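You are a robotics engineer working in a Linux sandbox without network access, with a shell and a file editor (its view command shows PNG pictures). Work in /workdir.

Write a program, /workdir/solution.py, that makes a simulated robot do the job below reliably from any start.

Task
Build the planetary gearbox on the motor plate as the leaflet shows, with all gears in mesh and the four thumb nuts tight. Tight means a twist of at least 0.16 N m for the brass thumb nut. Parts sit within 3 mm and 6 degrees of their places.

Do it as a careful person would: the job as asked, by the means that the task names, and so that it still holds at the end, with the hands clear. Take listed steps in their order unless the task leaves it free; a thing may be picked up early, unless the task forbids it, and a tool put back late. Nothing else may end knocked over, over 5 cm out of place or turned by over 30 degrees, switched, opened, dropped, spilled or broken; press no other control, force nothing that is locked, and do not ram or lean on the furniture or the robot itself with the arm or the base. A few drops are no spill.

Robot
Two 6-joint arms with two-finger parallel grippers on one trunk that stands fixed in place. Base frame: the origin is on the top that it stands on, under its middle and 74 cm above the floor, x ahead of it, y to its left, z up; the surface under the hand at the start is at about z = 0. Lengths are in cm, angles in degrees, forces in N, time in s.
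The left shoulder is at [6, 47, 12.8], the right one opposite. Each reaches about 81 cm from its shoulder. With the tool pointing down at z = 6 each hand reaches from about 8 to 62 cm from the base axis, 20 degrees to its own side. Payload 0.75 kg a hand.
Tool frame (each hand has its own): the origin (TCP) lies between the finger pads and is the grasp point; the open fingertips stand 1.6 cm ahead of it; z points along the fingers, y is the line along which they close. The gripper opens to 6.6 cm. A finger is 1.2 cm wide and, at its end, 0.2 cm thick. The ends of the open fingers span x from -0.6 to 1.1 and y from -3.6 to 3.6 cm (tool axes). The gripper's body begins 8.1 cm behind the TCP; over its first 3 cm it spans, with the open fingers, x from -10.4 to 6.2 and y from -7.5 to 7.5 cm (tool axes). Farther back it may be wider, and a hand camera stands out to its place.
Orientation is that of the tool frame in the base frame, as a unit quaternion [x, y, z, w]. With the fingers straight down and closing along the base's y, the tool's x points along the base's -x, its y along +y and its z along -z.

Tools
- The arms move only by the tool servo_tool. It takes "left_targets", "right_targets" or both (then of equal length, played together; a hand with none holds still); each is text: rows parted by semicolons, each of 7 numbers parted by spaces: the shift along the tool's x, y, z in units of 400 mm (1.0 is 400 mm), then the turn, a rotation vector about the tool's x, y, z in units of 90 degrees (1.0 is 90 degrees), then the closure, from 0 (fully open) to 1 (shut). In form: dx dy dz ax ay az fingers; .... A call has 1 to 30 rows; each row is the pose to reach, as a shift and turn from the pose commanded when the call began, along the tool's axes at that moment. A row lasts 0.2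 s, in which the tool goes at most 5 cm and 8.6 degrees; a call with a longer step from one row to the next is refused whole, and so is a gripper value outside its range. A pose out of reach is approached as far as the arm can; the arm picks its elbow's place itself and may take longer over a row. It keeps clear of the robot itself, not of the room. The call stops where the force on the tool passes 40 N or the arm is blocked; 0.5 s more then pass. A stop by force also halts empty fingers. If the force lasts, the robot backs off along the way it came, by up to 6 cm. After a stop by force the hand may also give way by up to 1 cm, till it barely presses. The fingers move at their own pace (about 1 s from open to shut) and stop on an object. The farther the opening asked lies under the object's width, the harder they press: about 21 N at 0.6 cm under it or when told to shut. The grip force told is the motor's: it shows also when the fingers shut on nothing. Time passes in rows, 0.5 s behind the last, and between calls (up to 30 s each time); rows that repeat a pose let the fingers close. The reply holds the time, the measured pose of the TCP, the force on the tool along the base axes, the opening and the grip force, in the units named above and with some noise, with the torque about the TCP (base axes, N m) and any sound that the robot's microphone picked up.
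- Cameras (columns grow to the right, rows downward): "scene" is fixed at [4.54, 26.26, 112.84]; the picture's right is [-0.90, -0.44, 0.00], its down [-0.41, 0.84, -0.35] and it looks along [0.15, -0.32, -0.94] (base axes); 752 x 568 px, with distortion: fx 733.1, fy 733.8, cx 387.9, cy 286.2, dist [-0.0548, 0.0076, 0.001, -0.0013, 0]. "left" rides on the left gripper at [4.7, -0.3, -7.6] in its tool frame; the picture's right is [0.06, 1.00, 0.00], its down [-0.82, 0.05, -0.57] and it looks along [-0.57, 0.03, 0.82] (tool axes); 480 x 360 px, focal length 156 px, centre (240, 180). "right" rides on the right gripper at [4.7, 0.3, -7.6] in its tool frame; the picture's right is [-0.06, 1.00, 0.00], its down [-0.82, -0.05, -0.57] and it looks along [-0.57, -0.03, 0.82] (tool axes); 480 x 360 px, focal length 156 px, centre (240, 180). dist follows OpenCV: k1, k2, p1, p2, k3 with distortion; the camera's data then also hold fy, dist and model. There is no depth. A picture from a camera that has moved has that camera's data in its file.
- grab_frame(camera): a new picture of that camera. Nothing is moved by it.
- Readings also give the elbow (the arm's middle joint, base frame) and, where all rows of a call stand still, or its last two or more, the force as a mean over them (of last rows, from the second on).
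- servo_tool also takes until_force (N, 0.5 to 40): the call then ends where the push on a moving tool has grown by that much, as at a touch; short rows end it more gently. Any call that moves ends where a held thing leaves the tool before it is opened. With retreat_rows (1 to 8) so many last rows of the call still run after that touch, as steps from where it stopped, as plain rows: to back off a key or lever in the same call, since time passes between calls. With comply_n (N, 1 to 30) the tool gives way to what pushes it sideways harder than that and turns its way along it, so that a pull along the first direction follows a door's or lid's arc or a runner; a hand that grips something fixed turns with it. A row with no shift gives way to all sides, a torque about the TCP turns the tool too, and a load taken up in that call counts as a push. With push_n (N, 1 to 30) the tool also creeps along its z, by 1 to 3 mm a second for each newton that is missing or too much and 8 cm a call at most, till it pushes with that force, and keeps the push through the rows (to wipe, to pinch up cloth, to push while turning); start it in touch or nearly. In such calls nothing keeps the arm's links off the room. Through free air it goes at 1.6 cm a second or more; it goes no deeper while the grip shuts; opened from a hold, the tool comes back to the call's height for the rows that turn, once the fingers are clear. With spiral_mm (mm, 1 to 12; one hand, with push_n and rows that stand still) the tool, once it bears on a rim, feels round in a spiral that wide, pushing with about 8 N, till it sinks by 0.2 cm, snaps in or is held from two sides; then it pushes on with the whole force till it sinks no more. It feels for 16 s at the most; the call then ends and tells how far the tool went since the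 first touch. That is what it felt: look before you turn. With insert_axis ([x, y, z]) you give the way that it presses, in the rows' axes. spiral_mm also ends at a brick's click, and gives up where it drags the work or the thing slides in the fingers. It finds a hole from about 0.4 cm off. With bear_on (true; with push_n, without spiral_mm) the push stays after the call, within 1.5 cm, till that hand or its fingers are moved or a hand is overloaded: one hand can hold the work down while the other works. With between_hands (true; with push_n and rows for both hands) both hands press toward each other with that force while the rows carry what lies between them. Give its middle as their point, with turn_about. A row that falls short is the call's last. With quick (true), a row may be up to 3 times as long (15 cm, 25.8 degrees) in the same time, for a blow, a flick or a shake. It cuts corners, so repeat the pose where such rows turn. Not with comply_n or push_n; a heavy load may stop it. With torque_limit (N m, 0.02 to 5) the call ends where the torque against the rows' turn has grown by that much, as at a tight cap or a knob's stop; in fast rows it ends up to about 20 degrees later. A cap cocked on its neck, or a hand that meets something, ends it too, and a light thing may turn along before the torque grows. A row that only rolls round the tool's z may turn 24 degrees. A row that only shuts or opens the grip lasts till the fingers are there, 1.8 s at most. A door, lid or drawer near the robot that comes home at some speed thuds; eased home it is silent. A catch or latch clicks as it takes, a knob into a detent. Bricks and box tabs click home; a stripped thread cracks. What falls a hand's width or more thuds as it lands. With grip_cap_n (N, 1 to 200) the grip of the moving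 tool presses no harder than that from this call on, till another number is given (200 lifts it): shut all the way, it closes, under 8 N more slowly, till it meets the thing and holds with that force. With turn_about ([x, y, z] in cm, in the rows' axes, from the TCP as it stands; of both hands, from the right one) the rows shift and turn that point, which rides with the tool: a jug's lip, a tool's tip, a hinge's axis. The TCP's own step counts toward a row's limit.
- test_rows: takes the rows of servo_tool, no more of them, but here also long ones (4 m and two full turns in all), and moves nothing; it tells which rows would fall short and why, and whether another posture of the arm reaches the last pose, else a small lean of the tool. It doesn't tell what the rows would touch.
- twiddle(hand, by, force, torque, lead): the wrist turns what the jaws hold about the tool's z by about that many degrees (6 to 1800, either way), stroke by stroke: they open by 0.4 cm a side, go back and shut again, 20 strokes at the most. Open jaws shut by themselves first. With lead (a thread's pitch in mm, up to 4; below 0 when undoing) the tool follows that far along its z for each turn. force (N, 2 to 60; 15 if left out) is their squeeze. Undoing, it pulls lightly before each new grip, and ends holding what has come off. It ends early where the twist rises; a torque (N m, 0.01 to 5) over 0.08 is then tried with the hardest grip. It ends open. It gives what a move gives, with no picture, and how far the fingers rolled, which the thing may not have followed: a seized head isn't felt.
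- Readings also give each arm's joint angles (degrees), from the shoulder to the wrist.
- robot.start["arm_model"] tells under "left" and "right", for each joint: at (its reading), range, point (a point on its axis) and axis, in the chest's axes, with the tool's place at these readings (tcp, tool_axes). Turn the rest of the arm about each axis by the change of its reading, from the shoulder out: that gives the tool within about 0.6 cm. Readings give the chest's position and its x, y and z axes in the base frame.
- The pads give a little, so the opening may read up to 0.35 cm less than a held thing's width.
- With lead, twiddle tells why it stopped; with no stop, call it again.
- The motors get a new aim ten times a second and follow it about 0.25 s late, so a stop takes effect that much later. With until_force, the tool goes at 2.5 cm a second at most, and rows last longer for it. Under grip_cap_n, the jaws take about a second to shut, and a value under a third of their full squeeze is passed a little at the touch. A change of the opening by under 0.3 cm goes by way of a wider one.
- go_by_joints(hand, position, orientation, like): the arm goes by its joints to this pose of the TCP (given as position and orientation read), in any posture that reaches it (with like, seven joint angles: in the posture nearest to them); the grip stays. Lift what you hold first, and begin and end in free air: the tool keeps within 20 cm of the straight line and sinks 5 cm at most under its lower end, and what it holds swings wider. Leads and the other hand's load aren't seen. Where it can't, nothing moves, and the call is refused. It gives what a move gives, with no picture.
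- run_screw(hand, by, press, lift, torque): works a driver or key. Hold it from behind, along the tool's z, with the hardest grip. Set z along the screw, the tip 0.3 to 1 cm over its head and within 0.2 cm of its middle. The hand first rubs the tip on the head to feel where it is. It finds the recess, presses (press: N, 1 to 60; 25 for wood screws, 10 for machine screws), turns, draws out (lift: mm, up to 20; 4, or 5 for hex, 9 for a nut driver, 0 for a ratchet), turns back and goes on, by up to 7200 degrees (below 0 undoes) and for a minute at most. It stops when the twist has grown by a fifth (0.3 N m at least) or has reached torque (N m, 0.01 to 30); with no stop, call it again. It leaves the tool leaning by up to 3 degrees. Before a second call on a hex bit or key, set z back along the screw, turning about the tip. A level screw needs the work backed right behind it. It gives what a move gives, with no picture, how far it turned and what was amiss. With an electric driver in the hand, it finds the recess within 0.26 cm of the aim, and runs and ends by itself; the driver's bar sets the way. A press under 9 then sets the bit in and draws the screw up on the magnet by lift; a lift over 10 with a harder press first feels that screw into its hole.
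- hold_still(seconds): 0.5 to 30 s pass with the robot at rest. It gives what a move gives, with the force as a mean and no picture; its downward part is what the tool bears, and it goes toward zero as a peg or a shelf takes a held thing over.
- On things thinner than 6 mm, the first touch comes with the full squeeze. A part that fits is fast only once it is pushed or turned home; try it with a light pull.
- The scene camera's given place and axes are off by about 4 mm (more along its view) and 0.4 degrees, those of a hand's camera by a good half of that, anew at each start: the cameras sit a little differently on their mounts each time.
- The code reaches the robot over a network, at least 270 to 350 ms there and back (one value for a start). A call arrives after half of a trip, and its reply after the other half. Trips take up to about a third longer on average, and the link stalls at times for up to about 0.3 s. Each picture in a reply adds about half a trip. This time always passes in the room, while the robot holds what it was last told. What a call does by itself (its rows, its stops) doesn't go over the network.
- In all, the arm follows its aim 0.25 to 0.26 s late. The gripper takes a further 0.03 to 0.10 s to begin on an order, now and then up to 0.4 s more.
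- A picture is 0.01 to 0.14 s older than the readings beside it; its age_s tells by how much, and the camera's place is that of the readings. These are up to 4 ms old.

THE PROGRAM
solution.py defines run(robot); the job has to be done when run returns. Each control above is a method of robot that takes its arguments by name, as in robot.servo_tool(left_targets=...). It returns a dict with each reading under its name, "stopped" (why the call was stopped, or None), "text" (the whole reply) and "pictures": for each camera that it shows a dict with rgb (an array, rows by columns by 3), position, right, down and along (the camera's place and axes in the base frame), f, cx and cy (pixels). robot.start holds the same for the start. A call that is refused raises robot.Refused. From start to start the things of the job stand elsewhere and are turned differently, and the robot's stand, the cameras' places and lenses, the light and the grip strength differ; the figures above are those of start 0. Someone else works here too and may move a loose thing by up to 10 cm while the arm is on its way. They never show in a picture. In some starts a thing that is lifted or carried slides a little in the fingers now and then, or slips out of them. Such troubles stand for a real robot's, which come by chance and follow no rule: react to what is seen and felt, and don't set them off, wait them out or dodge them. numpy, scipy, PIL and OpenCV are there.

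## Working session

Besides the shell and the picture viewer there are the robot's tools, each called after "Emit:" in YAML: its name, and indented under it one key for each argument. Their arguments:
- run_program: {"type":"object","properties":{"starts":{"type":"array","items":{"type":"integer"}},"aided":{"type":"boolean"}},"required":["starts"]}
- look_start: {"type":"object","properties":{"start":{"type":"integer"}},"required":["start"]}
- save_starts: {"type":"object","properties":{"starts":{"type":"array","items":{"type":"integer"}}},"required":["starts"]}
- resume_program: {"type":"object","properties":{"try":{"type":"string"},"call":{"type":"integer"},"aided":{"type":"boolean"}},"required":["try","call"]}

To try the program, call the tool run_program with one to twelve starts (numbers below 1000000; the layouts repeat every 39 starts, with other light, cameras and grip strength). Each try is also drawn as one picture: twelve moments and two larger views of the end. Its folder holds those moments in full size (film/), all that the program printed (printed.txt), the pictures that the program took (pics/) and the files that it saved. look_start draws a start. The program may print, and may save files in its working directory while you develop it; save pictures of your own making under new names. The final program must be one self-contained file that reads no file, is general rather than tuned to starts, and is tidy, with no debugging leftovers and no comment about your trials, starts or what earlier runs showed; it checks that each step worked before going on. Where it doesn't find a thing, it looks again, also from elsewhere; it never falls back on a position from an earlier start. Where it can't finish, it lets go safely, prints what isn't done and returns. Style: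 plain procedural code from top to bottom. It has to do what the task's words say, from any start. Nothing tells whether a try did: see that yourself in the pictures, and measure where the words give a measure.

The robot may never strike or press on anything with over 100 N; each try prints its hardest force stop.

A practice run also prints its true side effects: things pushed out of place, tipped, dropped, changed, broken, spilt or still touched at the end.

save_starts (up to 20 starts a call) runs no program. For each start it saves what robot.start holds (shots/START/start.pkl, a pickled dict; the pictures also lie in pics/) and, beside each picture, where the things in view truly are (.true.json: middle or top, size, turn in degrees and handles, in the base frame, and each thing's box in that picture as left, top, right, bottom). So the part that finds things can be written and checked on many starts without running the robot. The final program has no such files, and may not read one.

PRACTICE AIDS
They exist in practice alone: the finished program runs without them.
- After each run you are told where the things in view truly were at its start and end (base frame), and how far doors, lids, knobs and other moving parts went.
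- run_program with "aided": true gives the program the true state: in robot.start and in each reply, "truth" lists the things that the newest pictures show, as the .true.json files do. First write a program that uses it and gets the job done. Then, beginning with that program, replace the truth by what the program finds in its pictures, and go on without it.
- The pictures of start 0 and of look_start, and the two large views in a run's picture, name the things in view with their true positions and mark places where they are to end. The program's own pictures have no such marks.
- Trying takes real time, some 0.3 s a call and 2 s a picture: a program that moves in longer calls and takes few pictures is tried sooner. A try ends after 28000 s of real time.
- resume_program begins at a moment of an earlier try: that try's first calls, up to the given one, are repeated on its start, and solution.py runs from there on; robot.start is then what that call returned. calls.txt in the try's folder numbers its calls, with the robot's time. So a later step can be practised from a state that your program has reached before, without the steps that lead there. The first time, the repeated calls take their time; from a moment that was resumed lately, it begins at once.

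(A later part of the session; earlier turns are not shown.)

```bash
cd /workdir; cat src/c_sight.py src/d_parts.py
```

```text
# ---------------------------------------------------------------- edges in the hand cameras' pictures

def project(view, camera, points):
    local = (points - camera[:3, 3]) @ camera[:3, :3]
    return local[..., :2] / np.maximum(local[..., 2:], 0.05) * view['f'] + view['centre']


def cover(view, camera, points, margin=5):
    """Blanks the part of the picture behind the hull of these points."""
    hull = cv2.convexHull(np.clip(project(view, camera, points), -4000, 4000).round().astype(np.int32))
    mask = np.zeros(view['image'].shape[:2], np.uint8)
    cv2.fillConvexPoly(mask, hull, 1)
    cv2.polylines(mask, [hull], True, 1, margin)
    view['image'][mask > 0] = np.nan


def plain_view(name, picture):
    """A picture, freed of its lens's distortion, with its camera where the robot says it is."""
    image, f, centre = picture['rgb'].astype(np.float32), picture['f'], np.array([picture['cx'], picture['cy']])
    if picture.get('dist') is not None:
        lens = np.array([[f, 0, centre[0]], [0, picture.get('fy', f), centre[1]], [0, 0, 1]])
        image = cv2.undistort(image, lens, np.array(picture['dist'], float), None, lens * [1, f / lens[1, 1], 1])
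    return {'name': name, 'image': cv2.GaussianBlur(image, (0, 0), 0.55), 'camera': given_camera(picture), 'f': f, 'centre': centre}


def place_view(view):
    """Puts a hand camera's view where the arm's errors, as known by now, say it was taken."""
    view['tool'] = true_tool(view['name'], view['q'])
    view['camera'] = view['tool'] @ camera_mount(view['name'])
    return view


def make_view(hand, picture, fingers=False):
    arm, view = ARM[hand], plain_view(hand, picture)
    view.update(q=inverse(hand, shifted(view['camera'], -arm['camera shift']) @ invert(arm['drawn mount'])))
    place_view(view)
    for side in () if fingers else (-1, 1):
        for corners in (FINGER_CORNERS, FINGER_BOSS):
            cover(view, camera_mount(hand), (corners + [0, arm['width'] / 2, 0]) * [1, side, 1], 3)
    return view


def sample(image, pixels):
    """The picture's colours at these pixels; nan where it is blanked or ends."""
    flat = pixels.reshape(-1, pixels.shape[-2], 2).astype(np.float32)
    colours = cv2.remap(image, flat, None, cv2.INTER_LINEAR, borderValue=[np.nan] * 4)
    return colours.reshape(pixels.shape[:-1] + image.shape[2:])


def edge_normals(view, camera, edges):
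    """Edges are rows of (point, tangent, colour weights); the normals point to their right."""
    pixels = project(view, camera, edges[:, :3])
    along = project(view, camera, edges[:, :3] + 1e-3 * edges[:, 3:6]) - pixels
    return pixels, along[:, ::-1] * [-1, 1] / (np.linalg.norm(along, axis=1, keepdims=True) + 1e-12)


def contrast(change, edges):
    """How strongly a change of colour across each edge is of the kind expected; any kind, if it has no weights."""
    weights = edges[:, None, 6:]
    return np.where(weights.any(-1), (change * weights).sum(-1), np.sqrt((change ** 2).mean(-1)))


def shade_gain(colours):
    """Edges in the shade count for more, by up to three times."""
    return np.clip(120 / (np.nan_to_num(colours.mean(-1), nan=120) + 20), 1, 3)


def snap(view, camera, edges, reach):
    """For each edge point, the best edge within reach pixels across it: pixel, normal and strength."""
    pixels, normals = edge_normals(view, camera, edges)
    steps = np.arange(-reach - 1, reach + 1.01, 0.5)
    colours = sample(view['image'], pixels[:, None] + steps[:, None] * normals[:, None])
    strength = contrast(colours[:, 2:] - colours[:, :-2], edges) * shade_gain(colours[:, len(steps) // 2, None])
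    steps = steps[1:-1]
    before, peak, after = strength[:, :-2], strength[:, 1:-1], strength[:, 2:]
    score = np.where((peak >= before) & (peak > after), peak, 0) * np.exp(-0.5 * (steps[1:-1] / reach) ** 2)
    rows, best = np.arange(len(edges)), score.argmax(1)
    before, peak, after = before[rows, best], peak[rows, best], after[rows, best]
    offsets = steps[1:-1][best] + np.nan_to_num(0.25 * (before - after) / np.minimum(before - 2 * peak + after, -1e-6))
    seen = np.isfinite(strength[:, len(steps) // 2])
    return pixels + offsets[:, None] * normals, normals, np.where(seen, np.where(score[rows, best] > 0, peak, 0), -1)


def fit_edges(views, cameras, edges, x, spread, reaches, faint=6.0, prior=None):
    """Moves x, from which cameras(x) places each view's camera in the model, till the edges lie on the pictures'."""
    prior = x if prior is None else prior
    for reach in reaches:
        models = [edges(camera) for camera in cameras(x)]
        found = [snap(view, camera, model, reach) for view, camera, model in zip(views, cameras(x), models)]
        strength = np.concatenate([one[2] for one in found])

        def misses(y):
            return np.concatenate([((project(view, camera, model[:, :3]) - one[0]) * one[1]).sum(1)
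                                   for view, camera, model, one in zip(views, cameras(y), models, found)])

        scale = max(reach / 5, 0.3)
        for _ in range(3):
            weights = (strength > faint) / np.hypot(scale, misses(x)) / 1.5
            x, information = solve(lambda y: np.r_[misses(y) * weights, (y - prior) / spread], x, 1)
    hits = (strength > faint) & (abs(misses(x)) < 0.8)
    return {'x': x, 'information': information, 'hits': hits, 'seen': strength >= 0,
            'share': hits.sum() / max((strength >= 0).sum(), 1)}


def line(start, end, count, weights=(0, 0, 0)):
    points = np.linspace(start, end, 2 * count + 1)[1::2]
    return np.c_[points, np.tile(np.r_[np.subtract(end, start), weights], (count, 1))]


def circle(radius, z, count, weights=(0, 0, 0), centre=(0, 0, 0)):
    angles = np.arange(count) * 2 * np.pi / count
    return np.c_[polar(radius, angles, z) + centre, polar(1, angles + np.pi / 2), np.tile(weights, (count, 1))]


def seat_camera(hand, pictures):
    """Finds how the hand's camera sits on its mount from the edges of the open fingers."""
    arm, edges = ARM[hand], []
    for start, end in FINGER_EDGES + [0, FULL_OPENING / 2, 0]:
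        start, end = start + 0.12 * (end - start), end + 0.15 * (start - end)
        edges += [line(start, end, 30, [-1, 0, 0]), line(end * [1, -1, 1], start * [1, -1, 1], 30, [-1, 0, 0])]
    views = [make_view(hand, picture, True) for picture in pictures]
    fit = fit_edges(views, lambda x: [arm['drawn mount'] @ twist(x)] * len(views), lambda camera: np.concatenate(edges),
                    np.zeros(6), np.r_[[0.15 * DEG] * 3, [0.25] * 3], (14, 8, 4, 2, 2), 15)
    arm['mount'] = arm['drawn mount'] @ twist(fit['x'])
    return fit['share'] > 0.6


# ---------------------------------------------------------------- the plate, and the arms' errors seen against it

def plate_frame(place=None):
    x, y, yaw = JOB['plate'] if place is None else place
    return pose(rot_z(yaw), [x, y, PLATE_TOP])


def plate_edges(camera):
    """The plate's outline: the lower edge of the sides that face the camera, the upper edge of the others."""
    edges = []
    for angle in np.arange(4) * np.pi / 2:
        out, along = polar(1, angle), polar(PLATE_HALF - 0.15, angle + np.pi / 2)
        middle = out * PLATE_HALF - UP * PLATE_THICK * (camera[:3, 3] @ out > PLATE_HALF)
        edges.append(line(middle - along, middle + along, 50, [1, 0, 0]))
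    return np.concatenate(edges)


def fit_plate(view, camera, reaches, spread):
    fit = fit_edges([view], lambda x: [camera @ twist(x)], plate_edges, np.zeros(6), spread, reaches, 10)
    fit['camera'] = camera @ twist(fit['x'])
    fit['sides'] = int((fit['hits'].reshape(4, -1).sum(1) >= 8).sum())
    return fit


def calibrate(rounds=4):
    """Fits both arms' errors and the plate's place to all sightings of the plate."""
    def misses(x):
        to_plate, out = invert(plate_frame(x[40:])), []
        for sighting in JOB['sightings']:
            hand = sighting['hand']
            errors = x[20 * HANDS.index(hand):][:20]
            camera = to_plate @ true_tool(hand, sighting['q'], errors) @ camera_mount(hand, errors)
            out.append(sighting['root'] @ untwist(invert(sighting['camera']) @ camera))
        return np.array(out)

    x = np.r_[ARM['left']['errors'], ARM['right']['errors'], JOB['plate']]
    prior, spread = np.r_[np.zeros(40), JOB['plate guess']], np.r_[ERROR_SPREAD, ERROR_SPREAD, 3, 3, 0.1]
    weights = 1
    for _ in range(rounds):
        x, _ = solve(lambda y: np.r_[(y - prior) / spread, (weights * misses(y)).ravel()], x, 1)
        weights = 1 / np.sqrt(1 + (misses(x) ** 2).sum(1, keepdims=True) / 30)
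    ARM['left']['errors'], ARM['right']['errors'], JOB['plate'] = x[:20], x[20:40], x[40:]


def note_sighting(view, fit):
    scatter = np.linalg.inv(fit['information']) + np.diag(np.r_[[0.06 * DEG] * 3, [0.02] * 3] ** 2)
    JOB['sightings'].append({'hand': view['name'], 'q': view['q'], 'camera': fit['camera'],
                             'root': np.linalg.cholesky(np.linalg.inv(scatter)).T})


# ---------------------------------------------------------------- the parts' outlines

LIGHTER, REDDER, BLUER, ANY = np.full(3, 1 / 3), np.array([1, -0.5, -0.5]), np.array([0, -1.0, 1.0]), np.zeros(3)


def cylinder(camera, radius, low, high, count, weights):
    """An upright cylinder's silhouette: the far half of its top, the near half of its foot and its sides."""
    distance, bearing = np.hypot(*camera[:2, 3]), np.arctan2(camera[1, 3], camera[0, 3])
    top, foot = circle(radius, high, count, weights), circle(radius, low, count, weights)
    near = top[:, :2] @ camera[:2, 3] > radius ** 2
    edges = [top[~near], foot[near]]
    if distance > 1.5 * radius:
        half = np.arccos(radius / distance)
        edges += [line(polar(radius, bearing + half, low), polar(radius, bearing + half, high), 6, weights),
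                  line(polar(radius, bearing - half, high), polar(radius, bearing - half, low), 6, weights)]
    return np.concatenate(edges)


def part_edges(kind, camera):
    """The edges of a part that stands at the origin, as this camera sees them."""
    top = PARTS[kind]['height']
    if kind == 'sun':
        edges = [circle(0.26, top - 0.1, 16, [1, 0, 0]), circle(0.94, top, 40)]
    elif kind == 'bearing':
        edges = [circle(0.912, top, 40, -REDDER), circle(0.6, top, 24, REDDER)]
    elif kind == 'planet':
        edges = [circle(0.75, top, 40, [0, 0, 1]), circle(1.48, top, 40)]
    elif kind == 'spacer':
        edges = [cylinder(camera, 0.65, 0, top, 32, LIGHTER), circle(0.46, top, 16, LIGHTER)]
    elif kind == 'nut':
        edges = [cylinder(camera, 1.16, 0.72, top, 32, weights) for weights in (BLUER, ANY)] + [circle(0.41, top, 32)]
    elif kind == 'ring':
        edges = [cylinder(camera, 7.15, 0, top, 120, REDDER), circle(6.3, top, 60)]
    else:
        arm = np.concatenate([circle(1.04, top, 24, centre=[ORBIT, 0, 0])[np.r_[0:9, 16:24]],
                              circle(0.42, top, 12, [0, 0, 1], [ORBIT, 0, 0]),
                              line([1.2, -0.8, top], [2.7, -0.8, top], 5), line([2.7, 0.8, top], [1.2, 0.8, top], 5)])
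        edges = [np.c_[arm[:, :3] @ rot_z(angle).T, arm[:, 3:6] @ rot_z(angle).T, arm[:, 6:]] for angle in np.arange(4) * np.pi / 2]
    return np.concatenate(edges)


def standing(x):
    """The pose of an upright part from its x, y, z and turn."""
    return pose(rot_z(x[3]), x[:3])


def best_match(view, kind, place, reach, step=0.08):
    """Slides a part's edges over the picture round this place; gives the place where they fit best."""
    span = np.arange(-reach, reach + 1e-6, step)
    shifts = np.stack(np.meshgrid(span, span, [0]), -1).reshape(-1, 3)
    best = (-1, place)
    for turn in np.arange(0, 90, 4) * DEG if kind == 'brace' else [0]:
        camera = invert(standing(place + [0, 0, 0, turn])) @ view['camera']
        edges = part_edges(kind, camera)[::2]
        normals = edge_normals(view, camera, edges)[1][:, None]
        pixels = project(view, camera, edges[:, None, :3] + shifts @ rot_z(place[3] + turn))
        right, left = (sample(view['image'], pixels + side * normals) for side in (0.8, -0.8))
        strength = contrast(right - left, edges) * shade_gain((right + left) / 2)
        scores = np.nan_to_num(np.tanh(strength / 40)).mean(0)
        best = max(best, (scores.max(), place + np.r_[shifts[scores.argmax()], turn]), key=lambda one: one[0])
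    return best[1]


def fit_part(view, kind, place, prior, spread, reaches=(3, 2, 1.5)):
    spread = np.r_[spread, 0.2 if kind == 'brace' else 1e-4]
    return fit_edges([view], lambda x: [invert(standing(x)) @ view['camera']], lambda camera: part_edges(kind, camera),
                     place, spread, reaches, prior=prior)


def fit_held(hand, view, spread):
    """Corrects the pose of the held part in the tool's frame; where it isn't as it was, tries how it may have slid."""
    held, mount = ARM[hand]['held'], camera_mount(hand)
    spread = np.r_[[1.5 * DEG] * 2, 3 * DEG if held['kind'] == 'brace' else 1e-4, spread]

    def slid(x, z, tilt):
        grip = pose(rot_y(tilt * DEG), [x, 0, z + 1]) @ shifted(held['grip'], -UP)
        fit = fit_edges([view], lambda y: [invert(grip @ twist(y)) @ mount], lambda camera: part_edges(held['kind'], camera),
                        np.zeros(6), spread, (5, 3, 2, 1.5))
        return fit['share'] - 0.15 * any((x, z, tilt)) - 0.08 * (tilt != 0), grip @ twist(fit['x'])

    fits = [slid(0, 0, 0)]
    if fits[0][0] < 0.66:
        fits += [slid(x, z, tilt) for x in (-0.4, 0, 0.4) for z in (-0.5, 0, 0.5) for tilt in (-8, 0, 8)]
    share, grip = max(fits, key=lambda fit: fit[0])
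    say('   held', untwist(invert(held['grip']) @ grip) * [57, 57, 57, 1, 1, 1], round(share, 2), ARM[hand]['width'], 'SLID' * bool(share > fits[0][0]))
    if share > 0.5:
        held['grip'] = grip


def tooth_turn(view, frame, kind):
    """How far a gear's teeth are turned in this frame."""
    teeth, colour = PARTS[kind]['teeth'], {'sun': [1, 0, -1], 'planet': [0, 0, 1], 'ring': [-1, 1, 0]}[kind]
    angles = np.arange(teeth * 12) * np.pi / 6 / teeth
    points = apply(frame, polar(PARTS[kind]['pitch_radius'] + np.array([[-0.08], [0], [0.08]]), angles, TOOTH_TOP))
    values = (sample(view['image'], project(view, view['camera'], points)) @ colour).mean(0)
    values -= np.mean([np.roll(values, k) for k in range(-6, 6)], 0)
    return np.angle(np.nansum(values * np.exp(1j * teeth * angles))) / teeth
```

```bash
cd /workdir; cat src/e_survey.py src/f_plan.py
```

```text
# ---------------------------------------------------------------- finding things by their colours

def ground(view, pixels, z):
    """Where the rays through these pixels come down to the height z; nan for rays that stay high."""
    camera = view['camera']
    rays = (pixels - view['centre']) / view['f'] @ camera[:3, :2].T + camera[:3, 2]
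    return camera[:3, 3] + rays * (z - camera[2, 3]) / np.where(rays[..., 2:] < -0.15, rays[..., 2:], np.nan)


def learn_wood(views):
    """The colour of the table's wood as each camera renders it, as ratios to its blue."""
    for name in {view['name'] for view in views}:
        grid = np.stack(np.meshgrid(np.arange(5, 42), np.arange(-60, 60), [0]), -1).reshape(1, -1, 3)
        colours = np.concatenate([sample(view['image'], project(view, view['camera'], grid))[0]
                                  for view in views if view['name'] == name])
        colours = colours[(colours[:, 2] > 50) & (colours[:, 0] < 215) & (colours[:, 0] > 1.22 * colours[:, 2])]
        JOB['wood'][name] = np.median(colours / colours[:, 2:], 0) if len(colours) > 30 else np.array([1.5, 1.28, 1])


def colour_masks(view):
    """Sorts the pixels by how they differ from wood of the same blue and from the wood round them."""
    image = view['image'] + 3
    blue = image[..., 2]
    like = blue[..., None] * JOB['wood'][view['name']]
    like = np.where(like < 205, like, 205 + 50 * np.tanh((like - 205) / 50))
    warmth = (image[..., 0] - like[..., 0]) / (np.maximum(like[..., 0] - blue, 0) + 6)
    yellow = np.log(image[..., 1] / like[..., 1])
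    red = np.log(image[..., 0] / like[..., 0]) - yellow
    light = np.log(image.mean(-1))
    wood = (warmth > -0.42) & (yellow < 0.25) & (abs(red) < 0.14) & (blue < 246) & (light > 3.5)
    weight = cv2.blur(np.float32(wood), (41, 41)) + 1e-3
    light -= (cv2.blur(np.float32(np.where(wood, light, 0)), (41, 41)) + 1e-3 * 5) / weight
    white = ((warmth < -0.55) | (blue >= 246)) & (red > -0.4) & (red < 0.05)
    table = (warmth > -0.42) & (abs(yellow) < 0.3) & (abs(red) < 0.3) & (blue < 250) & (light > -1.1)
    return {'wood': wood & (light > -0.9), 'flat': table | (red < -0.45), 'grey': white & (light < -0.2),
            'sun': (red > 0.2) & (yellow > 0.05), 'bearing': (red > 0.08) & (yellow < -0.03),
            'nut': (yellow > 0.28) & (red < 0.2), 'spacer': (light < -0.85) & (yellow < 0.15) & (abs(red) < 0.45),
            'planet': white & (light > -0.9), 'brace': white & (light > -0.5), 'ring': red < -0.45}


def masks_of(view):
    """The colour masks of a view as pictures that are nan where it is blanked."""
    if 'masks' not in view:
        view['masks'] = {name: mask + 0 * view['image'][..., 0] for name, mask in colour_masks(view).items()}
    return view['masks']


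def from_above(view, name, xs, ys, z):
    """A colour mask redrawn on a level grid."""
    points = np.dstack([*np.meshgrid(xs, ys, indexing='ij'), np.full((len(xs), len(ys)), z)])
    return sample(masks_of(view)[name], project(view, view['camera'], points))


def spot_plate(view, near, reach):
    """Where round this place the picture best shows a grey square of the plate's size with wood round it."""
    xs, ys = (np.arange(-half - 10, half + 10, 0.25) + middle for middle, half in zip(near, reach))
    grey, wood = (np.nan_to_num(from_above(view, name, xs, ys, PLATE_TOP)) for name in ('grey', 'wood'))
    inner, outer = (60, 60), (72, 72)
    border = (cv2.blur(wood, outer) * 72 ** 2 - cv2.blur(wood, inner) * 60 ** 2) / (72 ** 2 - 60 ** 2)
    score = (cv2.blur(grey - wood, inner) + 0.5 * border)[40:-40, 40:-40]
    row, column = np.unravel_index(score.argmax(), score.shape)
    return np.array([xs[row + 40], ys[column + 40], 0]), score.max()


def silhouette(view, kind, place, margin=0.0):
    points = np.concatenate([polar(radius + margin, np.arange(24) * np.pi / 12, z) for radius, z in PARTS[kind]['profile']])
    return cv2.convexHull(np.float32(project(view, view['camera'], points + [*place[:2], 0])))[:, 0]


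def centroid(outline):
    moments = cv2.moments(outline)
    return np.array([moments['m10'], moments['m01']]) / max(moments['m00'], 1e-6)


def loose_part(kind, place, evidence, weight, arms):
    """An entry for the list of loose parts; arms is a complex number that turns four times as fast as the part."""
    return {'kind': kind, 'place': place * [1, 1, 0], 'evidence': evidence, 'weight': weight, 'arms': weight * arms,
            'tried': [], 'doubts': 0, 'relays': 0}


def find_parts(view):
    """The patches that have a part's colour, size and shape, and wood round them."""
    found, masks = [], masks_of(view)
    for kind, part in PARTS.items():
        mask = np.uint8(masks[kind] > 0)
        count, labels, boxes, middles = cv2.connectedComponentsWithStats(cv2.dilate(mask, np.ones((2, 2))))
        for label in np.flatnonzero(boxes[1:, 4] > 20) + 1:
            place = ground(view, middles[label], part['height'] / 2)
            distance = np.linalg.norm(place - view['camera'][:3, 3])
            if not (distance < 0.42 * view['f'] and -12 < place[0] < 80 and abs(place[1]) < 90):
                continue
            pixels = np.argwhere((labels == label) & (mask > 0))[:, None, ::-1]
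            hull = cv2.convexHull(np.float32(pixels + [[0.4, 0], [-0.4, 0], [0, 0.4], [0, -0.4]]).reshape(-1, 2))[:, 0]
            for _ in range(2):
                place += ground(view, centroid(hull), 1) - ground(view, centroid(silhouette(view, kind, place)), 1)
            if not np.isfinite(place).all():
                continue
            outline = silhouette(view, kind, place)
            shared, area = cv2.intersectConvexConvex(hull, outline)[0], cv2.contourArea(hull)
            match = shared / (area + cv2.contourArea(outline) - shared)
            round_it = np.nan_to_num(sample(masks['wood'], silhouette(view, kind, place, 0.3 + 2.5 * distance / view['f']))).mean()
            filled = len(pixels) / area
            if match * round_it ** 3 > 0.35 and part['filled'][0] < filled < part['filled'][1]:
                weight = (view['camera'][2, 3] / distance ** 2) ** 2
                arms = (((ground(view, pixels, place[2]) - place) @ [1, 1j, 0]) ** 4).mean()
                found.append(dict(loose_part(kind, place, (match * round_it ** 3) ** 2, weight, arms),
                                  pixel=project(view, view['camera'], place)))
    return found


def radius_of(kind):
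    return max(radius for radius, z in PARTS[kind]['profile'])


def note_parts(view):
    """Adds what a picture shows to the list of loose parts."""
    for new in find_parts(view):
        for old in JOB['parts']:
            if old['kind'] == new['kind'] and np.linalg.norm(old['place'] - new['place']) < radius_of(new['kind']) + 1.1:
                for name in ('weight', 'evidence', 'arms'):
                    old[name] += new[name]
                old['place'] = old['place'] + (new['place'] - old['place']) * new['weight'] / old['weight']
                break
        else:
            if np.abs(new['place'][:2] - JOB['plate'][:2]).max() > PLATE_HALF:
                JOB['parts'].append(new)


def calibrate_on_parts(hand, views):
    """Fits the errors of an arm that is too far from the plate to the parts that the other cameras have placed."""
    marks = [(view, [new for new in find_parts(view) if any(old['kind'] == new['kind'] for old in JOB['parts'])]) for view in views]
    found = [new for view, some in marks for new in some]

    def places(errors):
        cameras = [dict(view, camera=true_tool(hand, view['q'], errors) @ camera_mount(hand, errors)) for view, some in marks]
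        return np.array([ground(camera, new['pixel'], PARTS[new['kind']]['height'] / 2)[:2]
                         for camera, (view, some) in zip(cameras, marks) for new in some])

    errors = ARM[hand]['errors']
    for scale in (5, 4, 3, 2, 1.5, 1, 1, 0.7) if found else ():
        goals = np.array([min((old['place'][:2] for old in JOB['parts'] if old['kind'] == new['kind']),
                              key=lambda one: np.linalg.norm(one - place)) for new, place in zip(found, places(errors))])
        weights = scale / (scale ** 2 + ((places(errors) - goals) ** 2).sum(1, keepdims=True))
        errors = solve(lambda x: np.r_[x / ERROR_SPREAD, np.nan_to_num(weights * (places(x) - goals)).ravel()], errors, 1)[0]
    ARM[hand]['errors'] = errors


# ---------------------------------------------------------------- the map of what stands on the table

MAP_X, MAP_Y = np.arange(-20, 90, 0.5), np.arange(-100, 100, 0.5)


def map_table(views):
    """The room left at each height. Where no bare table is seen, something rises away from the robot like a leaflet."""
    flat = np.array([from_above(view, 'flat', MAP_X, MAP_Y, 0) for view in views])
    x, y = np.meshgrid(MAP_X, MAP_Y, indexing='ij')
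    near = np.array([np.hypot(x - view['camera'][0, 3], y - view['camera'][1, 3]) < 1.3 * view['camera'][2, 3] for view in views])
    free = (((flat > 0.5) & near).sum(0) > 0.45 * (np.isfinite(flat) & near).sum(0)) | (x < 0)
    free |= np.maximum(abs(x - JOB['plate'][0]), abs(y - JOB['plate'][1])) < PLATE_HALF + 2.5
    for part in JOB['parts']:
        free |= np.hypot(x - part['place'][0], y - part['place'][1]) < radius_of(part['kind']) + 1.2
    stands = [(np.hypot(x - arm['shoulder'][0], y - arm['shoulder'][1]), 11.0, 6.5, 14) for arm in ARM.values()]
    stands.append((np.hypot(x, y), 6.5, 5.0, 100))
    for distance, foot, column, top in stands:
        free |= distance < foot + 1.5
    taken = cv2.morphologyEx(np.uint8(~free), cv2.MORPH_OPEN, np.ones((2, 2)))
    heights = np.zeros(free.shape, np.float32)
    for row in range(1, len(MAP_X)):
        heights[row] = taken[row] * np.clip(heights[row - 1] + 0.5 * 1.7, 2.5, 22)
    for distance, foot, column, top in stands:
        heights = np.maximum(heights, np.where(distance < column, top, np.where(distance < foot, 3, 0)))
    layers = [np.uint8(heights > level) for level in range(24)]
    JOB['room'] = np.array([cv2.distanceTransform(1 - layer, cv2.DIST_L2, 3) - cv2.distanceTransform(layer, cv2.DIST_L2, 3)
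                            for layer in layers]) / 2


# ---------------------------------------------------------------- poses and ways that touch nothing

JOINT_LIMITS = np.array([[-168, -100, 6, -168, -100, -166], [168, 66, 170, 168, 121, 166]]) * DEG
HOVER, OPEN_BY, RELAY_COST = 4.5, 1.4, 2.5


def grid(xs, ys, zs):
    return np.stack(np.meshgrid(xs, ys, zs), -1).reshape(-1, 3)


BODY = np.concatenate([grid(np.linspace(-2.3, 2.3, 4), np.linspace(-8.5, 8.5, 18), [-6.8]),
                       grid(np.linspace(2, 7, 6), np.linspace(-2.5, 2.5, 5), [-7.4, -11]),
                       grid(np.linspace(-10.5, -4, 6), np.linspace(-3.5, 3.5, 7), [-8.6]),
                       grid([-12.5], np.linspace(-3.5, 3.5, 7), [-10, -15])])


def gripper_points(opening):
    points = [BODY]
    for up in np.arange(0, 8, 0.6):
        xs = np.linspace(max(-0.15 - 0.39 * up, -2.8), 0.86 + 0.2 * up + (up > 5), 2 + int(up))
        ys = opening / 2 + np.array([0.1 * up, min(0.22 + 0.43 * up, 2.6)])
        points.append(grid(xs, np.r_[ys, -ys], [TIP - up]))
    return np.concatenate(points)


def seat_of(kind, index):
    """The middle of a fitted part's foot, in the plate's frame."""
    return polar(ORBIT * (PARTS[kind]['count'] == 4), (index + 0.5) * np.pi / 2, PARTS[kind]['seat'])


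def known_posts(apart_from=None, within=0.5):
    """The parts and pins as upright tubes: x, y, inner radius, outer radius, top."""
    things = [(part['kind'], part['place']) for part in JOB['parts'] if part['evidence'] > 0.3]
    things += [(kind, apply(plate_frame(), seat_of(kind, index))) for kind, index in JOB['built']]
    posts = [(*place[:2], 6.3 if kind == 'ring' else -9, radius, place[2] + z)
             for kind, place in things for radius, z in PARTS[kind]['profile'][1:]]
    posts = np.array(posts + [(*apply(plate_frame(), seat_of('nut', index))[:2], -9, 0.4, PLATE_TOP + PIN_TOP) for index in range(4)])
    return posts if apart_from is None else posts[np.hypot(*(posts[:, :2] - apart_from[:2]).T) > within]


def gaps(points, posts):
    """For each set of points, the gap to the plate, its board, the unknown things and each post."""
    x, y, z = np.moveaxis(np.float32(points), -1, 0)
    across, along = abs(x - JOB['plate'][0]), abs(y - JOB['plate'][1])
    cells = [np.clip(index, 0, size - 1).astype(int)
             for index, size in zip((z - 0.5, 2 * (x - MAP_X[0]) + 0.5, 2 * (y - MAP_Y[0]) + 0.5), JOB['room'].shape)]
    out = [np.maximum(np.maximum(across, along) - PLATE_HALF, z - PLATE_TOP),
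           np.maximum(np.maximum(across - BOARD_HALF[0], along - BOARD_HALF[1]), z - 1.3), JOB['room'][tuple(cells)] - 0.8]
    for post_x, post_y, inner, outer, top in np.float32(posts):
        distance = np.sqrt((x - post_x) ** 2 + (y - post_y) ** 2)
        out.append(np.maximum(np.maximum(distance - outer, inner - distance), z - top))
    return np.stack([gap.min(-1) for gap in out], -1)


def placed(tools, points):
    tools = np.array(tools)
    return points @ tools[:, :3, :3].transpose(0, 2, 1) + tools[:, None, :3, 3]


def clear_way(hand, goal, lowest):
    """The lowest and shortest way to a pose that keeps the hand and its load clear of everything."""
    arm = ARM[hand]
    if JOB['room'] is None:
        return route(hand, tool_now(hand), goal, max(lowest, 17), 80)
    ways = [route(hand, tool_now(hand), goal, height, farthest)
            for height in (8, 12, 17, 22, 28) if height >= lowest for farthest in (80, 46, 34)]
    points, posts = gripper_points(arm['width'])[::2], known_posts()
    if arm['held']:
        radii = np.linspace(0, radius_of(arm['held']['kind']) + 0.3, 6)[:, None]
        points = np.r_[points, apply(arm['held']['grip'], polar(radii, np.arange(20) * np.pi / 10).reshape(-1, 3))]

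    def cost(way):
        tight = np.maximum(2 - gaps(placed(way, points), posts).min(0), 0)
        return (tight ** 2).sum() + 0.02 * len(way) + 0.01 * np.mean([tool[2, 3] for tool in way])

    return min(ways, key=cost)


def travel(hand, goal):
    """Goes to a pose, by a higher way if the first is stopped; False if it isn't reached or the load is lost."""
    for lowest in (0, 22):
        know_command(hand)
        if follow(hand, [joints_for(hand, tool) for tool in clear_way(hand, goal, lowest)]):
            return True
        if ARM[hand]['held'] and not holds(hand):
            return False
    return np.linalg.norm(tool_now(hand)[:3, 3] - goal[:3, 3]) < 2


def grasp(kind, style):
    """The tool's pose in the frame of a part; the style is its lean and, on the ring, the side of the middle."""
    (lean, side), (tip, along, _) = style, PARTS[kind]['grip']
    rotation = facing(45 * DEG * (kind == 'brace'), lean * DEG)
    return pose(rotation, np.array([0, side * RING_WALL, tip + 0.5 * abs(np.sin(lean * DEG))]) - rotation @ [along, 0, TIP])


def styles_of(kind):
    return [(lean, side) for lean in (0, 10, -10, 20, -20, 30, -30, 40) for side in ((-1, 1) if kind == 'ring' else (0,))]


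def grasp_options(kind, place, turn, headroom, hands=HANDS):
    """For each hand and style, the cost and the turn of the best grasp of a part that stands at this place."""
    on_plate = place[2] > 3
    turns = turn + np.arange(0, 360, 90 if kind == 'brace' else 15) * DEG
    points = gripper_points(PARTS[kind]['grip'][2] + (0.8 if on_plate else OPEN_BY))
    posts = known_posts(place, 0.5 if on_plate else min(radius_of(kind) + 0.5, 3))
    posts, options = posts[np.hypot(*(posts[:, :2] - place[:2]).T) < 23], {}
    for style in styles_of(kind):
        tools = [standing(np.r_[place, one]) @ grasp(kind, style) for one in turns]
        spots = placed(tools, points)
        room = np.c_[gaps(spots, posts)[:, int(on_plate):], spots[:, :len(BODY), 2].min(1) - 1]
        crowding = (4 * np.maximum(0.9 - room, 0) ** 2 + 5 * (room < 0.1)).sum(1) + (style[0] / (16 if on_plate else 35)) ** 2
        for hand in hands:
            for tool, one, cost in zip(tools, turns, crowding):
                longest = max(span(hand, tool), span(hand, shifted(tool, UP * headroom)))
                q = joints_for(hand, tool) if longest < LONGEST_SPAN else JOINT_LIMITS[0]
                cost += 0.3 * max(longest - 58.5, 0) + 0.15 * q[5] ** 2
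                if ((q > JOINT_LIMITS[0]) & (q < JOINT_LIMITS[1])).all() and cost < options.get((hand, style), [np.inf])[0]:
                    options[hand, style] = cost, one
    return options


def pick_options(part):
    options = grasp_options(part['kind'], part['place'], np.angle(part['arms']) / 4, 2.5)
    doubt = len(part['tried']) + 3 * part['doubts'] + 2 * (part['evidence'] < 1.5)
    return {key: (cost + doubt + part['tried'].count(key), turn) for key, (cost, turn) in options.items()}


def seat_options(kind, index):
    options = grasp_options(kind, apply(plate_frame(), seat_of(kind, index)), JOB['plate'][2] + 45 * DEG,
                            PIN_TOP + 0.5 - PARTS[kind]['seat'], JOB['placers'])
    return {key: value for key, value in options.items() if kind != 'nut' or key[1][0] == 0}


def best_pair(first, second):
    """The cost, and the hand and style, of the best grip that serves at both ends of a move."""
    return min(((first[key][0] + second[key][0], key) for key in first if key in second), default=(np.inf, None))


def free_spots(kind, hands, near):
    """The ten best bare places on the table for these hands."""
    spots = grid(np.arange(9, 52, 3.0), np.arange(-45, 46, 3.0), [0])
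    room = gaps(spots[:, None], known_posts()).min(1) - radius_of(kind)
    room -= 9 * (np.abs(spots[:, :2] - JOB['plate'][:2]).max(1) < PLATE_HALF + radius_of(kind) + 4)
    costs = 0.03 * np.linalg.norm(spots - near, axis=1) + np.maximum(4.5 - room, 0) ** 2
    for hand in hands:
        costs += (0.1 * (np.hypot(*(spots[:, :2] - ARM[hand]['shoulder'][:2]).T) - 37)) ** 2
    return [spots[k] for k in np.argsort(costs)[:10] if room[k] > 1]


def candidates(kind):
    """The listed parts of a kind, the surest first."""
    return sorted((part for part in JOB['parts'] if part['kind'] == kind and part['evidence'] > 0.12),
                  key=lambda part: (part['doubts'], -part['evidence']))


def choose_move(kind):
    """The easiest next move for a part of this kind: onto the plate, or to a spot from which it gets there."""
    free = [index for index in range(PARTS[kind]['count']) if (kind, index) not in JOB['built']]
    parts = candidates(kind)[:len(free)]
    seats, moves = {index: seat_options(kind, index) for index in free}, []
    easiest = min(seats.values(), key=lambda options: min(options.values(), default=(np.inf,)))
    picks = [(part, pick_options(part)) for part in parts]
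    for part, options in picks:
        for index in free:
            cost, key = best_pair(options, seats[index])
            if key:
                moves.append({'cost': cost, 'part': part, 'key': key, 'turn': options[key][1], 'index': index,
                              'end turn': seats[index][key][1]})
    for part, options in picks if easiest else ():
        least = min(options.values(), default=(np.inf,))[0] + min(easiest.values())[0] + RELAY_COST
        if least < min((move['cost'] for move in moves), default=np.inf):
            for spot in free_spots(kind, [min(one, key=one.get)[0] for one in (options, easiest)], part['place']):
                there = grasp_options(kind, spot, 0, 2.5)
                cost, key = best_pair(options, there)
                cost += best_pair(there, easiest)[0] + RELAY_COST + 3 * part['relays']
                if cost < np.inf:
                    moves.append({'cost': cost, 'part': part, 'key': key, 'turn': options[key][1], 'spot': spot,
                                  'end turn': there[key][1]})
    return min(moves, key=lambda move: move['cost'], default=None)
```

```bash
cd /workdir; cat src/g_start.py src/z_dev.py src/devlib.py exp/full.py exp/nut4.py; cat tools/sm.sh tools/lg.py tools/ds.py tools/loc.py
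```

```text
# ---------------------------------------------------------------- getting to know the table

SURVEY = ((30, 19), (-20, 19), (-70, 19), (-85, 46), (-45, 46), (-5, 46), (35, 46))


def outward(hand):
    return 1 if hand == 'left' else -1


def park(hand):
    want_opening(hand, FULL_OPENING)
    travel(hand, stance_pose(hand, [outward(hand) * 5 * DEG, 22, 24, 0, 0]))


def take_turn(hand):
    """Gets the other hand out of this one's way."""
    if JOB['busy'] not in (None, hand):
        park(JOB['busy'])
    JOB['busy'] = hand


def survey(turn=0):
    """Pictures of the whole table from both hands and, with the hands drawn back, from the scene camera."""
    views = []
    for hand in HANDS:
        take_turn(hand)
        want_opening(hand, FULL_OPENING)
        for heading, distance in SURVEY:
            travel(hand, stance_pose(hand, [outward(hand) * heading * DEG, distance, 29, turn * DEG, 10 * DEG]))
            views.append(look(hand))
    take_turn(None)
    return views + [plain_view('scene', JOB['robot'].grab_frame(camera='scene')['pictures']['scene'])]


def plate_viewpoint(hand, back, z, yaw, lean):
    """A pose that looks at the plate from this far back, or from farther and higher if the arm is too short."""
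    offset = JOB['plate'][:2] - ARM[hand]['shoulder'][:2]
    for short in np.arange(0, 40, 0.5):
        far = min(short / 10, 1)
        slant = np.clip(np.arctan2(back + short + 7, z + 6 * far) - 20 * DEG, lean * DEG, 40 * DEG)
        tool = stance_pose(hand, [np.arctan2(offset[1], offset[0]), np.hypot(*offset) - back - short, z + 6 * far,
                                  yaw * (1 - 0.6 * far) * DEG, slant])
        if span(hand, tool) < LONGEST_SPAN - 1:
            break
    return tool


def learn_arm(hand):
    """Looks at the plate from several sides to find the arm's errors; gives the pictures."""
    take_turn(hand)
    views, count = [], 0
    for viewpoint in ((0, 19, 0, 0), (1, 16, 70, 0), (1, 16, -70, 0), (3, 16, 0, 20), (12, 24, 0, 0), (2, 18, 35, -10), (2, 18, -35, 10)):
        travel(hand, plate_viewpoint(hand, *viewpoint))
        views.append(look(hand))
        place = spot_plate(views[-1], JOB['plate'], (8, 8))[0]
        fit = fit_plate(views[-1], invert(plate_frame(place)) @ views[-1]['camera'], (12, 8, 4, 2, 2),
                        np.r_[[0.08] * 3, [1.5] * 3] / (1 + (count > 0)))
        say(hand, 'plate', place, fit['x'] * [57, 57, 57, 1, 1, 1], fit['sides'], round(fit['share'], 2))
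        if fit['sides'] >= 3 and fit['share'] > 0.68:
            note_sighting(views[-1], fit)
            calibrate()
            count += 1
        if count == 5:
            break
    if count >= 3:
        JOB['placers'].append(hand)
    say(hand, ARM[hand]['errors'][:6] / DEG, JOB['plate'])
    return views


def get_ready():
    """Finds the plate, the arms' errors, the parts and what stands in the way; False if the plate isn't found."""
    for hand in HANDS:
        seat_camera(hand, [JOB['robot'].start['pictures'][hand]])
        park(hand)
    for turn in (0, 40):
        views = survey(turn)
        learn_wood(views)
        guesses = [spot_plate(view, [30, 5], (17, 45)) for view in views]
        JOB['plate'] = JOB['plate guess'] = max(guesses, key=lambda guess: guess[1])[0]
        for hand in HANDS:
            if np.hypot(*(JOB['plate'] - ARM[hand]['shoulder'])[:2]) < 69:
                views += learn_arm(hand)
        if JOB['placers']:
            break
        JOB['sightings'].clear()
    else:
        return False
    scene, (guess, _) = views[2 * len(SURVEY)], guesses[-1]
    JOB['scene shift'] = (JOB['plate'] - guess) * [1, 1, 0] * (np.hypot(*(JOB['plate'] - guess)[:2]) < 3)
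    scene['camera'] = shifted(scene['camera'], JOB['scene shift'])
    for name in sorted(HANDS + ('scene',), key=lambda name: (name not in JOB['placers'], name != 'scene')):
        own = [view for view in views if view['name'] == name]
        if name in HANDS and name not in JOB['placers']:
            calibrate_on_parts(name, [place_view(view) for view in own])
        for view in own:
            note_parts(view if view is scene else place_view(view))
    map_table(views)
    return True

import pickle, traceback, time, os
LOG = []
OUT = open('trace.txt', 'a')
np.set_printoptions(precision=2, suppress=True, linewidth=220)
NAMES = {'sun': 'sun gear', 'planet': 'planet gear', 'spacer': 'pin spacer', 'bearing': 'planet bearing', 'ring': 'ring gear', 'brace': 'cross brace', 'nut': 'brass thumb nut'}
DEV = {'first': 0}
def say(*a): print('%4d' % (len(LOG) - 1 + DEV['first']), *a, file=OUT, flush=True)
class Spy:
    def __init__(s, robot): s.r = robot; s.start = robot.start; s.Refused = robot.Refused; s.truth = robot.start.get('truth') or []; s.last = robot.start; LOG.append(('start', {}, robot.start))
    def __getattr__(s, name):
        def f(**k):
            r = getattr(s.r, name)(**k)
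            e = dict(r)
            if r.get('pictures'): e['pictures'] = {c: dict(p, rgb=cv2.imencode('.png', p['rgb'])[1]) for c, p in r['pictures'].items()}
            LOG.append((name, k, e, {h: {n: (v.copy() if hasattr(v, 'copy') else v) for n, v in ARM[h].items()} for h in HANDS}, JOB.get('plate')))
            if r.get('truth'): s.truth = r['truth']
            if 'clock' in r: s.last = r
            odd = {a: b for a, b in r.items() if not a.startswith(('left_', 'right_', 'chest', 'text', 'truth', 'pictures', 'clock', 'left joints', 'right joints', 'stopped', 'taken', 'stops so'))}
            if (r['stopped'] and 'torque grew' not in r['stopped']) or odd: say('!!', name, r['stopped'], odd)
            return r
        return f
def tru(kind, frame):
    T = [t for t in JOB['robot'].truth if t['name'] == NAMES[kind]]
    if not T: return ''
    t = min(T, key=lambda t: np.hypot(*(np.array(t['centre'][:2]) - frame[:2, 3])))
    return 'TRUE %s yaw %s tilt %s z %s' % (t['centre'][:2], t['yaw'], t['tilt'], t['foot_top_z'][0])
def force(h): return JOB['robot'].last[h + '_wrist_force']
def checkpoint():
    job = {k: v for k, v in JOB.items() if k not in ('robot', 'room')}
    if not DEV.get('room'): DEV['room'] = 1; np.savez_compressed('room.npz', room=JOB['room'].clip(-30, 30).astype(np.float16))
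    pickle.dump((ARM, job), open('state_%d.pkl' % (len(LOG) - 1 + DEV['first']), 'wb'))
_choose = choose_move
def choose_move(kind):
    checkpoint(); say('t', JOB['robot'].last.get('clock')); return _choose(kind)
def restore(robot, run, call):
    arm, job = pickle.load(open('/workdir/runs/%s/state_%d.pkl' % (run, call), 'rb'))
    JOB.update(job, robot=robot, room=np.load('/workdir/runs/%s/room.npz' % run)['room'].astype(np.float32)); DEV['first'] = call
    for h in HANDS: ARM[h].update(arm[h])
    for p in JOB['parts']: p.setdefault('tried', []); p.setdefault('relays', 0)
_run = run
def run(robot):
    try: main(Spy(robot))
    except Exception: say(traceback.format_exc()); print("crashed")
    finally: pickle.dump(LOG, open('log.pkl', 'wb'))
import numpy as np, time, pickle, cv2
from scipy.spatial.transform import Rotation as Rot
LOG=[]
CMD={}
G={}
class W: pass
w=W()
def init(robot):
    w.robot=robot; w.last=dict(robot.start)
    s=robot.start
    for h in('left','right'):
        CMD[h]=[np.array(s[h+'_position'],float),Rot.from_quat(s[h+'_orientation'])]
        G[h]=0 if s[h+'_grip_width']>6 else 1
    LOG.append(('start',{},s))
def call(name,**k):
    r=getattr(w.robot,name)(**k)
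    LOG.append((name,k,r)); w.last.update(r)
    return r
def save(): pickle.dump(LOG,open('log.pkl','wb'))
def ori(yaw=0,tilt=0):
    return Rot.from_euler('z',yaw,degrees=True)*Rot.from_euler('y',-tilt,degrees=True)*Rot.from_quat([0,1,0,0])
def pos(h): return np.array(w.last[h+'_position'])
def rot(h): return Rot.from_quat(w.last[h+'_orientation'])
def sync(h): CMD[h]=[pos(h),rot(h)]
def extra(r,h):
    return {k:v for k,v in r.items() if not k.startswith(('left_','right_','chest','text','truth','pictures','clock','left joints','right joints','stopped'))}
OUT=open('trace.txt','w')
def say(*a): print(*a,file=OUT,flush=True)
def show(h,r,tag=''):
    say('%3d'%(len(LOG)-1),tag,h,'t',r['clock'],'cmd',CMD[h][0].round(2),'err',(pos(h)-CMD[h][0]).round(2),np.degrees((rot(h)*CMD[h][1].inv()).as_rotvec()).round(1),'F',r[h+'_wrist_force'],'T',r[h+'_wrist_torque'],'w',r[h+'_grip_width'],r[h+'_grasp_force'],r['stopped'],extra(r,h))
def move(h,p=None,R=None,g=None,step=3,hold=0,n=None,**k):
    p0,R0=CMD[h]
    p=p0 if p is None else np.array(p,float); R=R0 if R is None else R
    if g is not None: G[h]=g
    d=R0.inv().apply(p-p0); rv=(R0.inv()*R).as_rotvec()
    if n is None: n=int(max(1,np.ceil(np.linalg.norm(d)/step),np.ceil(np.degrees(np.linalg.norm(rv))/8)))
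    rows=[list(d*min(i,n)/n/40)+list(np.degrees(rv)*min(i,n)/n/90)+[G[h]] for i in range(1,n+hold+1)]
    r=call('servo_tool',**{h+'_targets':';'.join(' '.join('%.6f'%v for v in x) for x in rows)},**k)
    CMD[h]=[p,R]
    show(h,r)
    if r['stopped'] or any('out of reach' in k for k in r): sync(h)
    return r
def grab(c):
    r=call('grab_frame',camera=c); return r['pictures'][c]

def main(robot):
    _run(robot)

def main(robot):
    restore(robot, '020_start0', 344)
    say(fit_all('nut')); take_turn(None)
#!/bin/bash
# short summary of a batch
for d in /workdir/runs/$1_*; do echo "== $(basename $d) $(grep -c seated $d/trace.txt) seated, $(grep ' t ' $d/trace.txt | tail -1) $(tail -1 $d/printed.txt | cut -c1-80)"; grep -E "LOST|NOT |SURVEY|Error|!! |RETRY|ASIDE|CAUGHT|SLID" $d/trace.txt | sed 's/servo_tool//; s/the commanded pose is now the measured one//' | cut -c1-${2:-130} | head -${3:-7}; done
import pickle,glob,os,numpy as np,cv2
def rd(run):
    g=sorted(glob.glob('/workdir/runs/%s'%run)) or sorted(glob.glob('/workdir/runs/%s*'%run))
    return g[0] if g else run
def load(run):
    L=pickle.load(open(rd(run)+'/log.pkl','rb'))
    for e in L:
        for p in (e[2].get('pictures') or {}).values():
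            if p['rgb'].ndim<3: p['rgb']=cv2.imdecode(p['rgb'],1)
    return L
def pics(L): return [(i,c,p) for i,e in enumerate(L) for c,p in (e[2].get('pictures') or {}).items()]
"""load a run's views with its final calibration into the program's namespace"""
import sys,os,glob,pickle,numpy as np,cv2
sys.path.insert(0,'/workdir/tools')
from lg import *; from mont import mont
np.set_printoptions(precision=2,suppress=True,linewidth=200)
def prog(files=None):
    G={}
    files=files or sorted(glob.glob('/workdir/src/[a-y]_*.py'))
    exec(compile(''.join(open(f).read() for f in files),'prog','exec'),G); G['say']=lambda *a:None
    return G
KIND={'sun gear':'sun','planet gear':'planet','pin spacer':'spacer','planet bearing':'bearing','ring gear':'ring','cross brace':'brace','brass thumb nut':'nut'}
def truth(L,upto=70):
    T=[]
    for e in L[:upto]:
        for t in e[2].get('truth') or []:
            if t['name'] in KIND and not any(k==KIND[t['name']] and np.hypot(*(p[:2]-t['centre'][:2]))<1 for k,p in T): T.append((KIND[t['name']],np.array(t['centre'])))
    return T
def views(G,run,upto=70):
    L=load(run)[:upto]
    class R: start=L[0][2]
    G['set_up'](R)
    for h in G['HANDS']: G['ARM'][h].update(L[-1][3][h]); G['ARM'][h]['width']=6.6
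    G['JOB']['plate']=L[-1][4]
    V=[]
    for i,c,p in pics(L):
        v=G['plain_view'](c,p) if c=='scene' else G['make_view'](c,p)
        v['name']=c; v['i']=i; v['rgb']=p['rgb']; V.append(v)
    return L,V
import sys,glob,re,pickle,numpy as np,cv2
sys.path.insert(0,'/workdir/tools')
def build(pattern,out):
    items=[]
    for d in sorted(glob.glob('/workdir/runs/'+pattern)):
        L=pickle.load(open(d+'/log.pkl','rb')); kind=None; n=0
        for line in open(d+'/trace.txt'):
            w=line.split()
            if len(w)<2 or not w[0].isdigit(): continue
            if w[1]=='MOVE': kind=w[2]; n=0; mv=line
            if w[1] in('locate','held','seated'):
                i=int(w[0]); e=L[i]
                if e[0]!='grab_frame': continue
                h=e[1]['camera']; nums=[float(x) for x in re.findall(r'-?\d+\.?\d*',line[5:].split('TRUE')[0])]
                items.append(dict(run=d[-12:].split('/')[-1],call=i,what=w[1],kind=kind,n=n,hand=h,pic=e[2]['pictures'][h],arm=e[3][h],plate=e[4],nums=nums,move=mv,truth=e[2].get('truth'))); n+=1
    pickle.dump(items,open(out,'wb')); print(len(items))
def view(P,it):
    P.ARM[it['hand']].update(it['arm']); P.JOB['plate']=it['plate']
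    p=dict(it['pic'],rgb=cv2.imdecode(it['pic']['rgb'],1))
    return P.make_view(it['hand'],p),p['rgb']
if __name__=='__main__': build(sys.argv[1],sys.argv[2])
```

```bash
cd /workdir; awk '$1>=290 && $1<=345' runs/028_start53/trace.txt | cut -c1-220; ls runs/028_start53 | grep state | tr '\n' ' '
```

```text
 290    plate [-0.01  0.06  0.02 -0.08 -0.02 -0.09] 3 0.99 69
 290    held [ 0.09 -0.42  0.   -0.02 -0.01  0.05] 0.52 1.18 
 292    plate [-0.01 -0.01 -0.01 -0.06  0.01 -0.06] 3 0.92 62
 292    held [ 0.78  0.41  0.   -0.03  0.01  0.07] 0.8 1.18 
 292    above [0.04 5.66] TRUE [30.8, 2.6] yaw 78.0 tilt 1 z 11.6
 293    worked [0.06 4.4 ] [3.1, 6.3, 2.3]
 295    plate [-0.02  0.03 -0.01 -0.07 -0.02 -0.03] 1 0.67 48
 295    held [-0.02 -2.59  0.    0.16 -0.01 -0.1 ] 0.45 1.18 
 295    down [0.13 1.41] [4.7, 10.8, 1.3] TRUE [30.9, 2.6] yaw 79.0 tilt 2 z 7.4
 298    plate [-0.05  0.08  0.05 -0.06  0.01 -0.07] 2 0.9 61
 298    seated [ 0.05 -0.01  0.26] 0.33 TRUE [30.9, 2.7] yaw 81.0 tilt 0 z 7.1
 298 t 506.6
 298 MOVE spacer [45.11 -1.75] right (-10, 0) 0 7.4 TRUE [44.9, -1.1] yaw -33.0 tilt 0 z 0.0
 301    locate [45.28 -1.7  -0.13] 299.4 0.88 60 60 by [ 0.17  0.05 -0.13]
 303    locate [45.25 -1.78 -0.04] 299.4 0.95 60 60 by [-0.03 -0.08  0.09]
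 306    held [-0.18  3.14 -0.    0.   -0.02  0.14] 0.77 1.16 
 310    plate [ 0.01  0.09 -0.09  0.03  0.04  0.  ] 3 0.78 86
 310    held [-0.33 -0.63  0.    0.01 -0.01 -0.08] 0.64 1.16 
 312    plate [-0.09  0.06 -0.13  0.03  0.01  0.02] 3 0.9 70
 312    held [-0.28  0.17  0.   -0.01 -0.03  0.02] 0.42 1.16 
 312    above [0.11 5.22] TRUE [36.5, 2.6] yaw -143.0 tilt 3 z 11.5
 313    worked [0.17 5.21] [-1.5, -3.5, 1.0]
 315    plate [-0.28 -0.04 -0.16  0.07 -0.02 -0.03] 3 0.99 68
 315    held [ 0.48  0.07 -0.    0.11 -0.01 -0.04] 0.52 1.18 
 315    down [0.51 4.84] [1.6, 1.4, 17.5] TRUE [36.8, 2.8] yaw -141.0 tilt 18 z 11.1
 316    worked [0.75 4.04] [2.3, 0.1, 20.6]
 317    plate [-0.1   0.06 -0.14  0.02  0.03 -0.03] 3 0.93 70
 317    held [ 0.27 -8.54  0.04 -0.36 -0.08 -0.49] 0.27 1.18 SLID
 317    down [0.75 4.06] [2.3, 0.1, 20.6] TRUE [37.2, 2.9] yaw -132.0 tilt 47 z 10.6
 318    worked [0.67 3.92] [1.1, 2.1, 23.5]
 319    plate [-0.19  0.04 -0.11  0.05  0.02 -0.02] 3 0.9 70
 319    held [ 0.04  0.83 -0.    0.45 -0.01  0.51] 0.25 1.16 SLID
 319    down [0.66 3.91] [1.1, 2.1, 23.5] TRUE [37.2, 2.9] yaw -130.0 tilt 52 z 10.5
 322    plate [-0.12  0.05 -0.17  0.04 -0.    0.  ] 3 0.84 73
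 322    seated [ 0.03 -0.01 -0.3 ] 0.27 TRUE [38.2, 3.2] yaw -71.0 tilt 91 z 7.9
 322    RETRY spacer False None 3.908086923699833
 324 LOST spacer [36.    2.08 12.79] 0.72
 326     [([36.2, -2.7, 8.4], 0), ([30.9, 2.7, 8.4], 0), ([38.2, 3.2, 8.9], 91), ([30.9, -2.7, 8.4], 0)]
 326 t 558.5
 326 MOVE spacer [ 22.77 -44.89] right (10, 0) 0 2.8 TRUE [30.9, -2.7] yaw 6.0 tilt 0 z 7.1
 329    locate [ 22.67 -45.13   0.13] -2.8 0.38 60 60 by [-0.1  -0.24  0.13]
 329    NOT THERE
 331    look round 0 1
 333    look round 100 1
 336    look round -100 1
 336 t 582.0
 336 SURVEY
state_112.pkl state_130.pkl state_150.pkl state_168.pkl state_187.pkl state_205.pkl state_223.pkl state_243.pkl state_261.pkl state_281.pkl state_298.pkl state_326.pkl state_336.pkl state_368.pkl state_377.pkl state_409.pkl state_418.pkl state_450.pkl state_459.pkl state_60.pkl state_78.pkl state_95.pkl 
```

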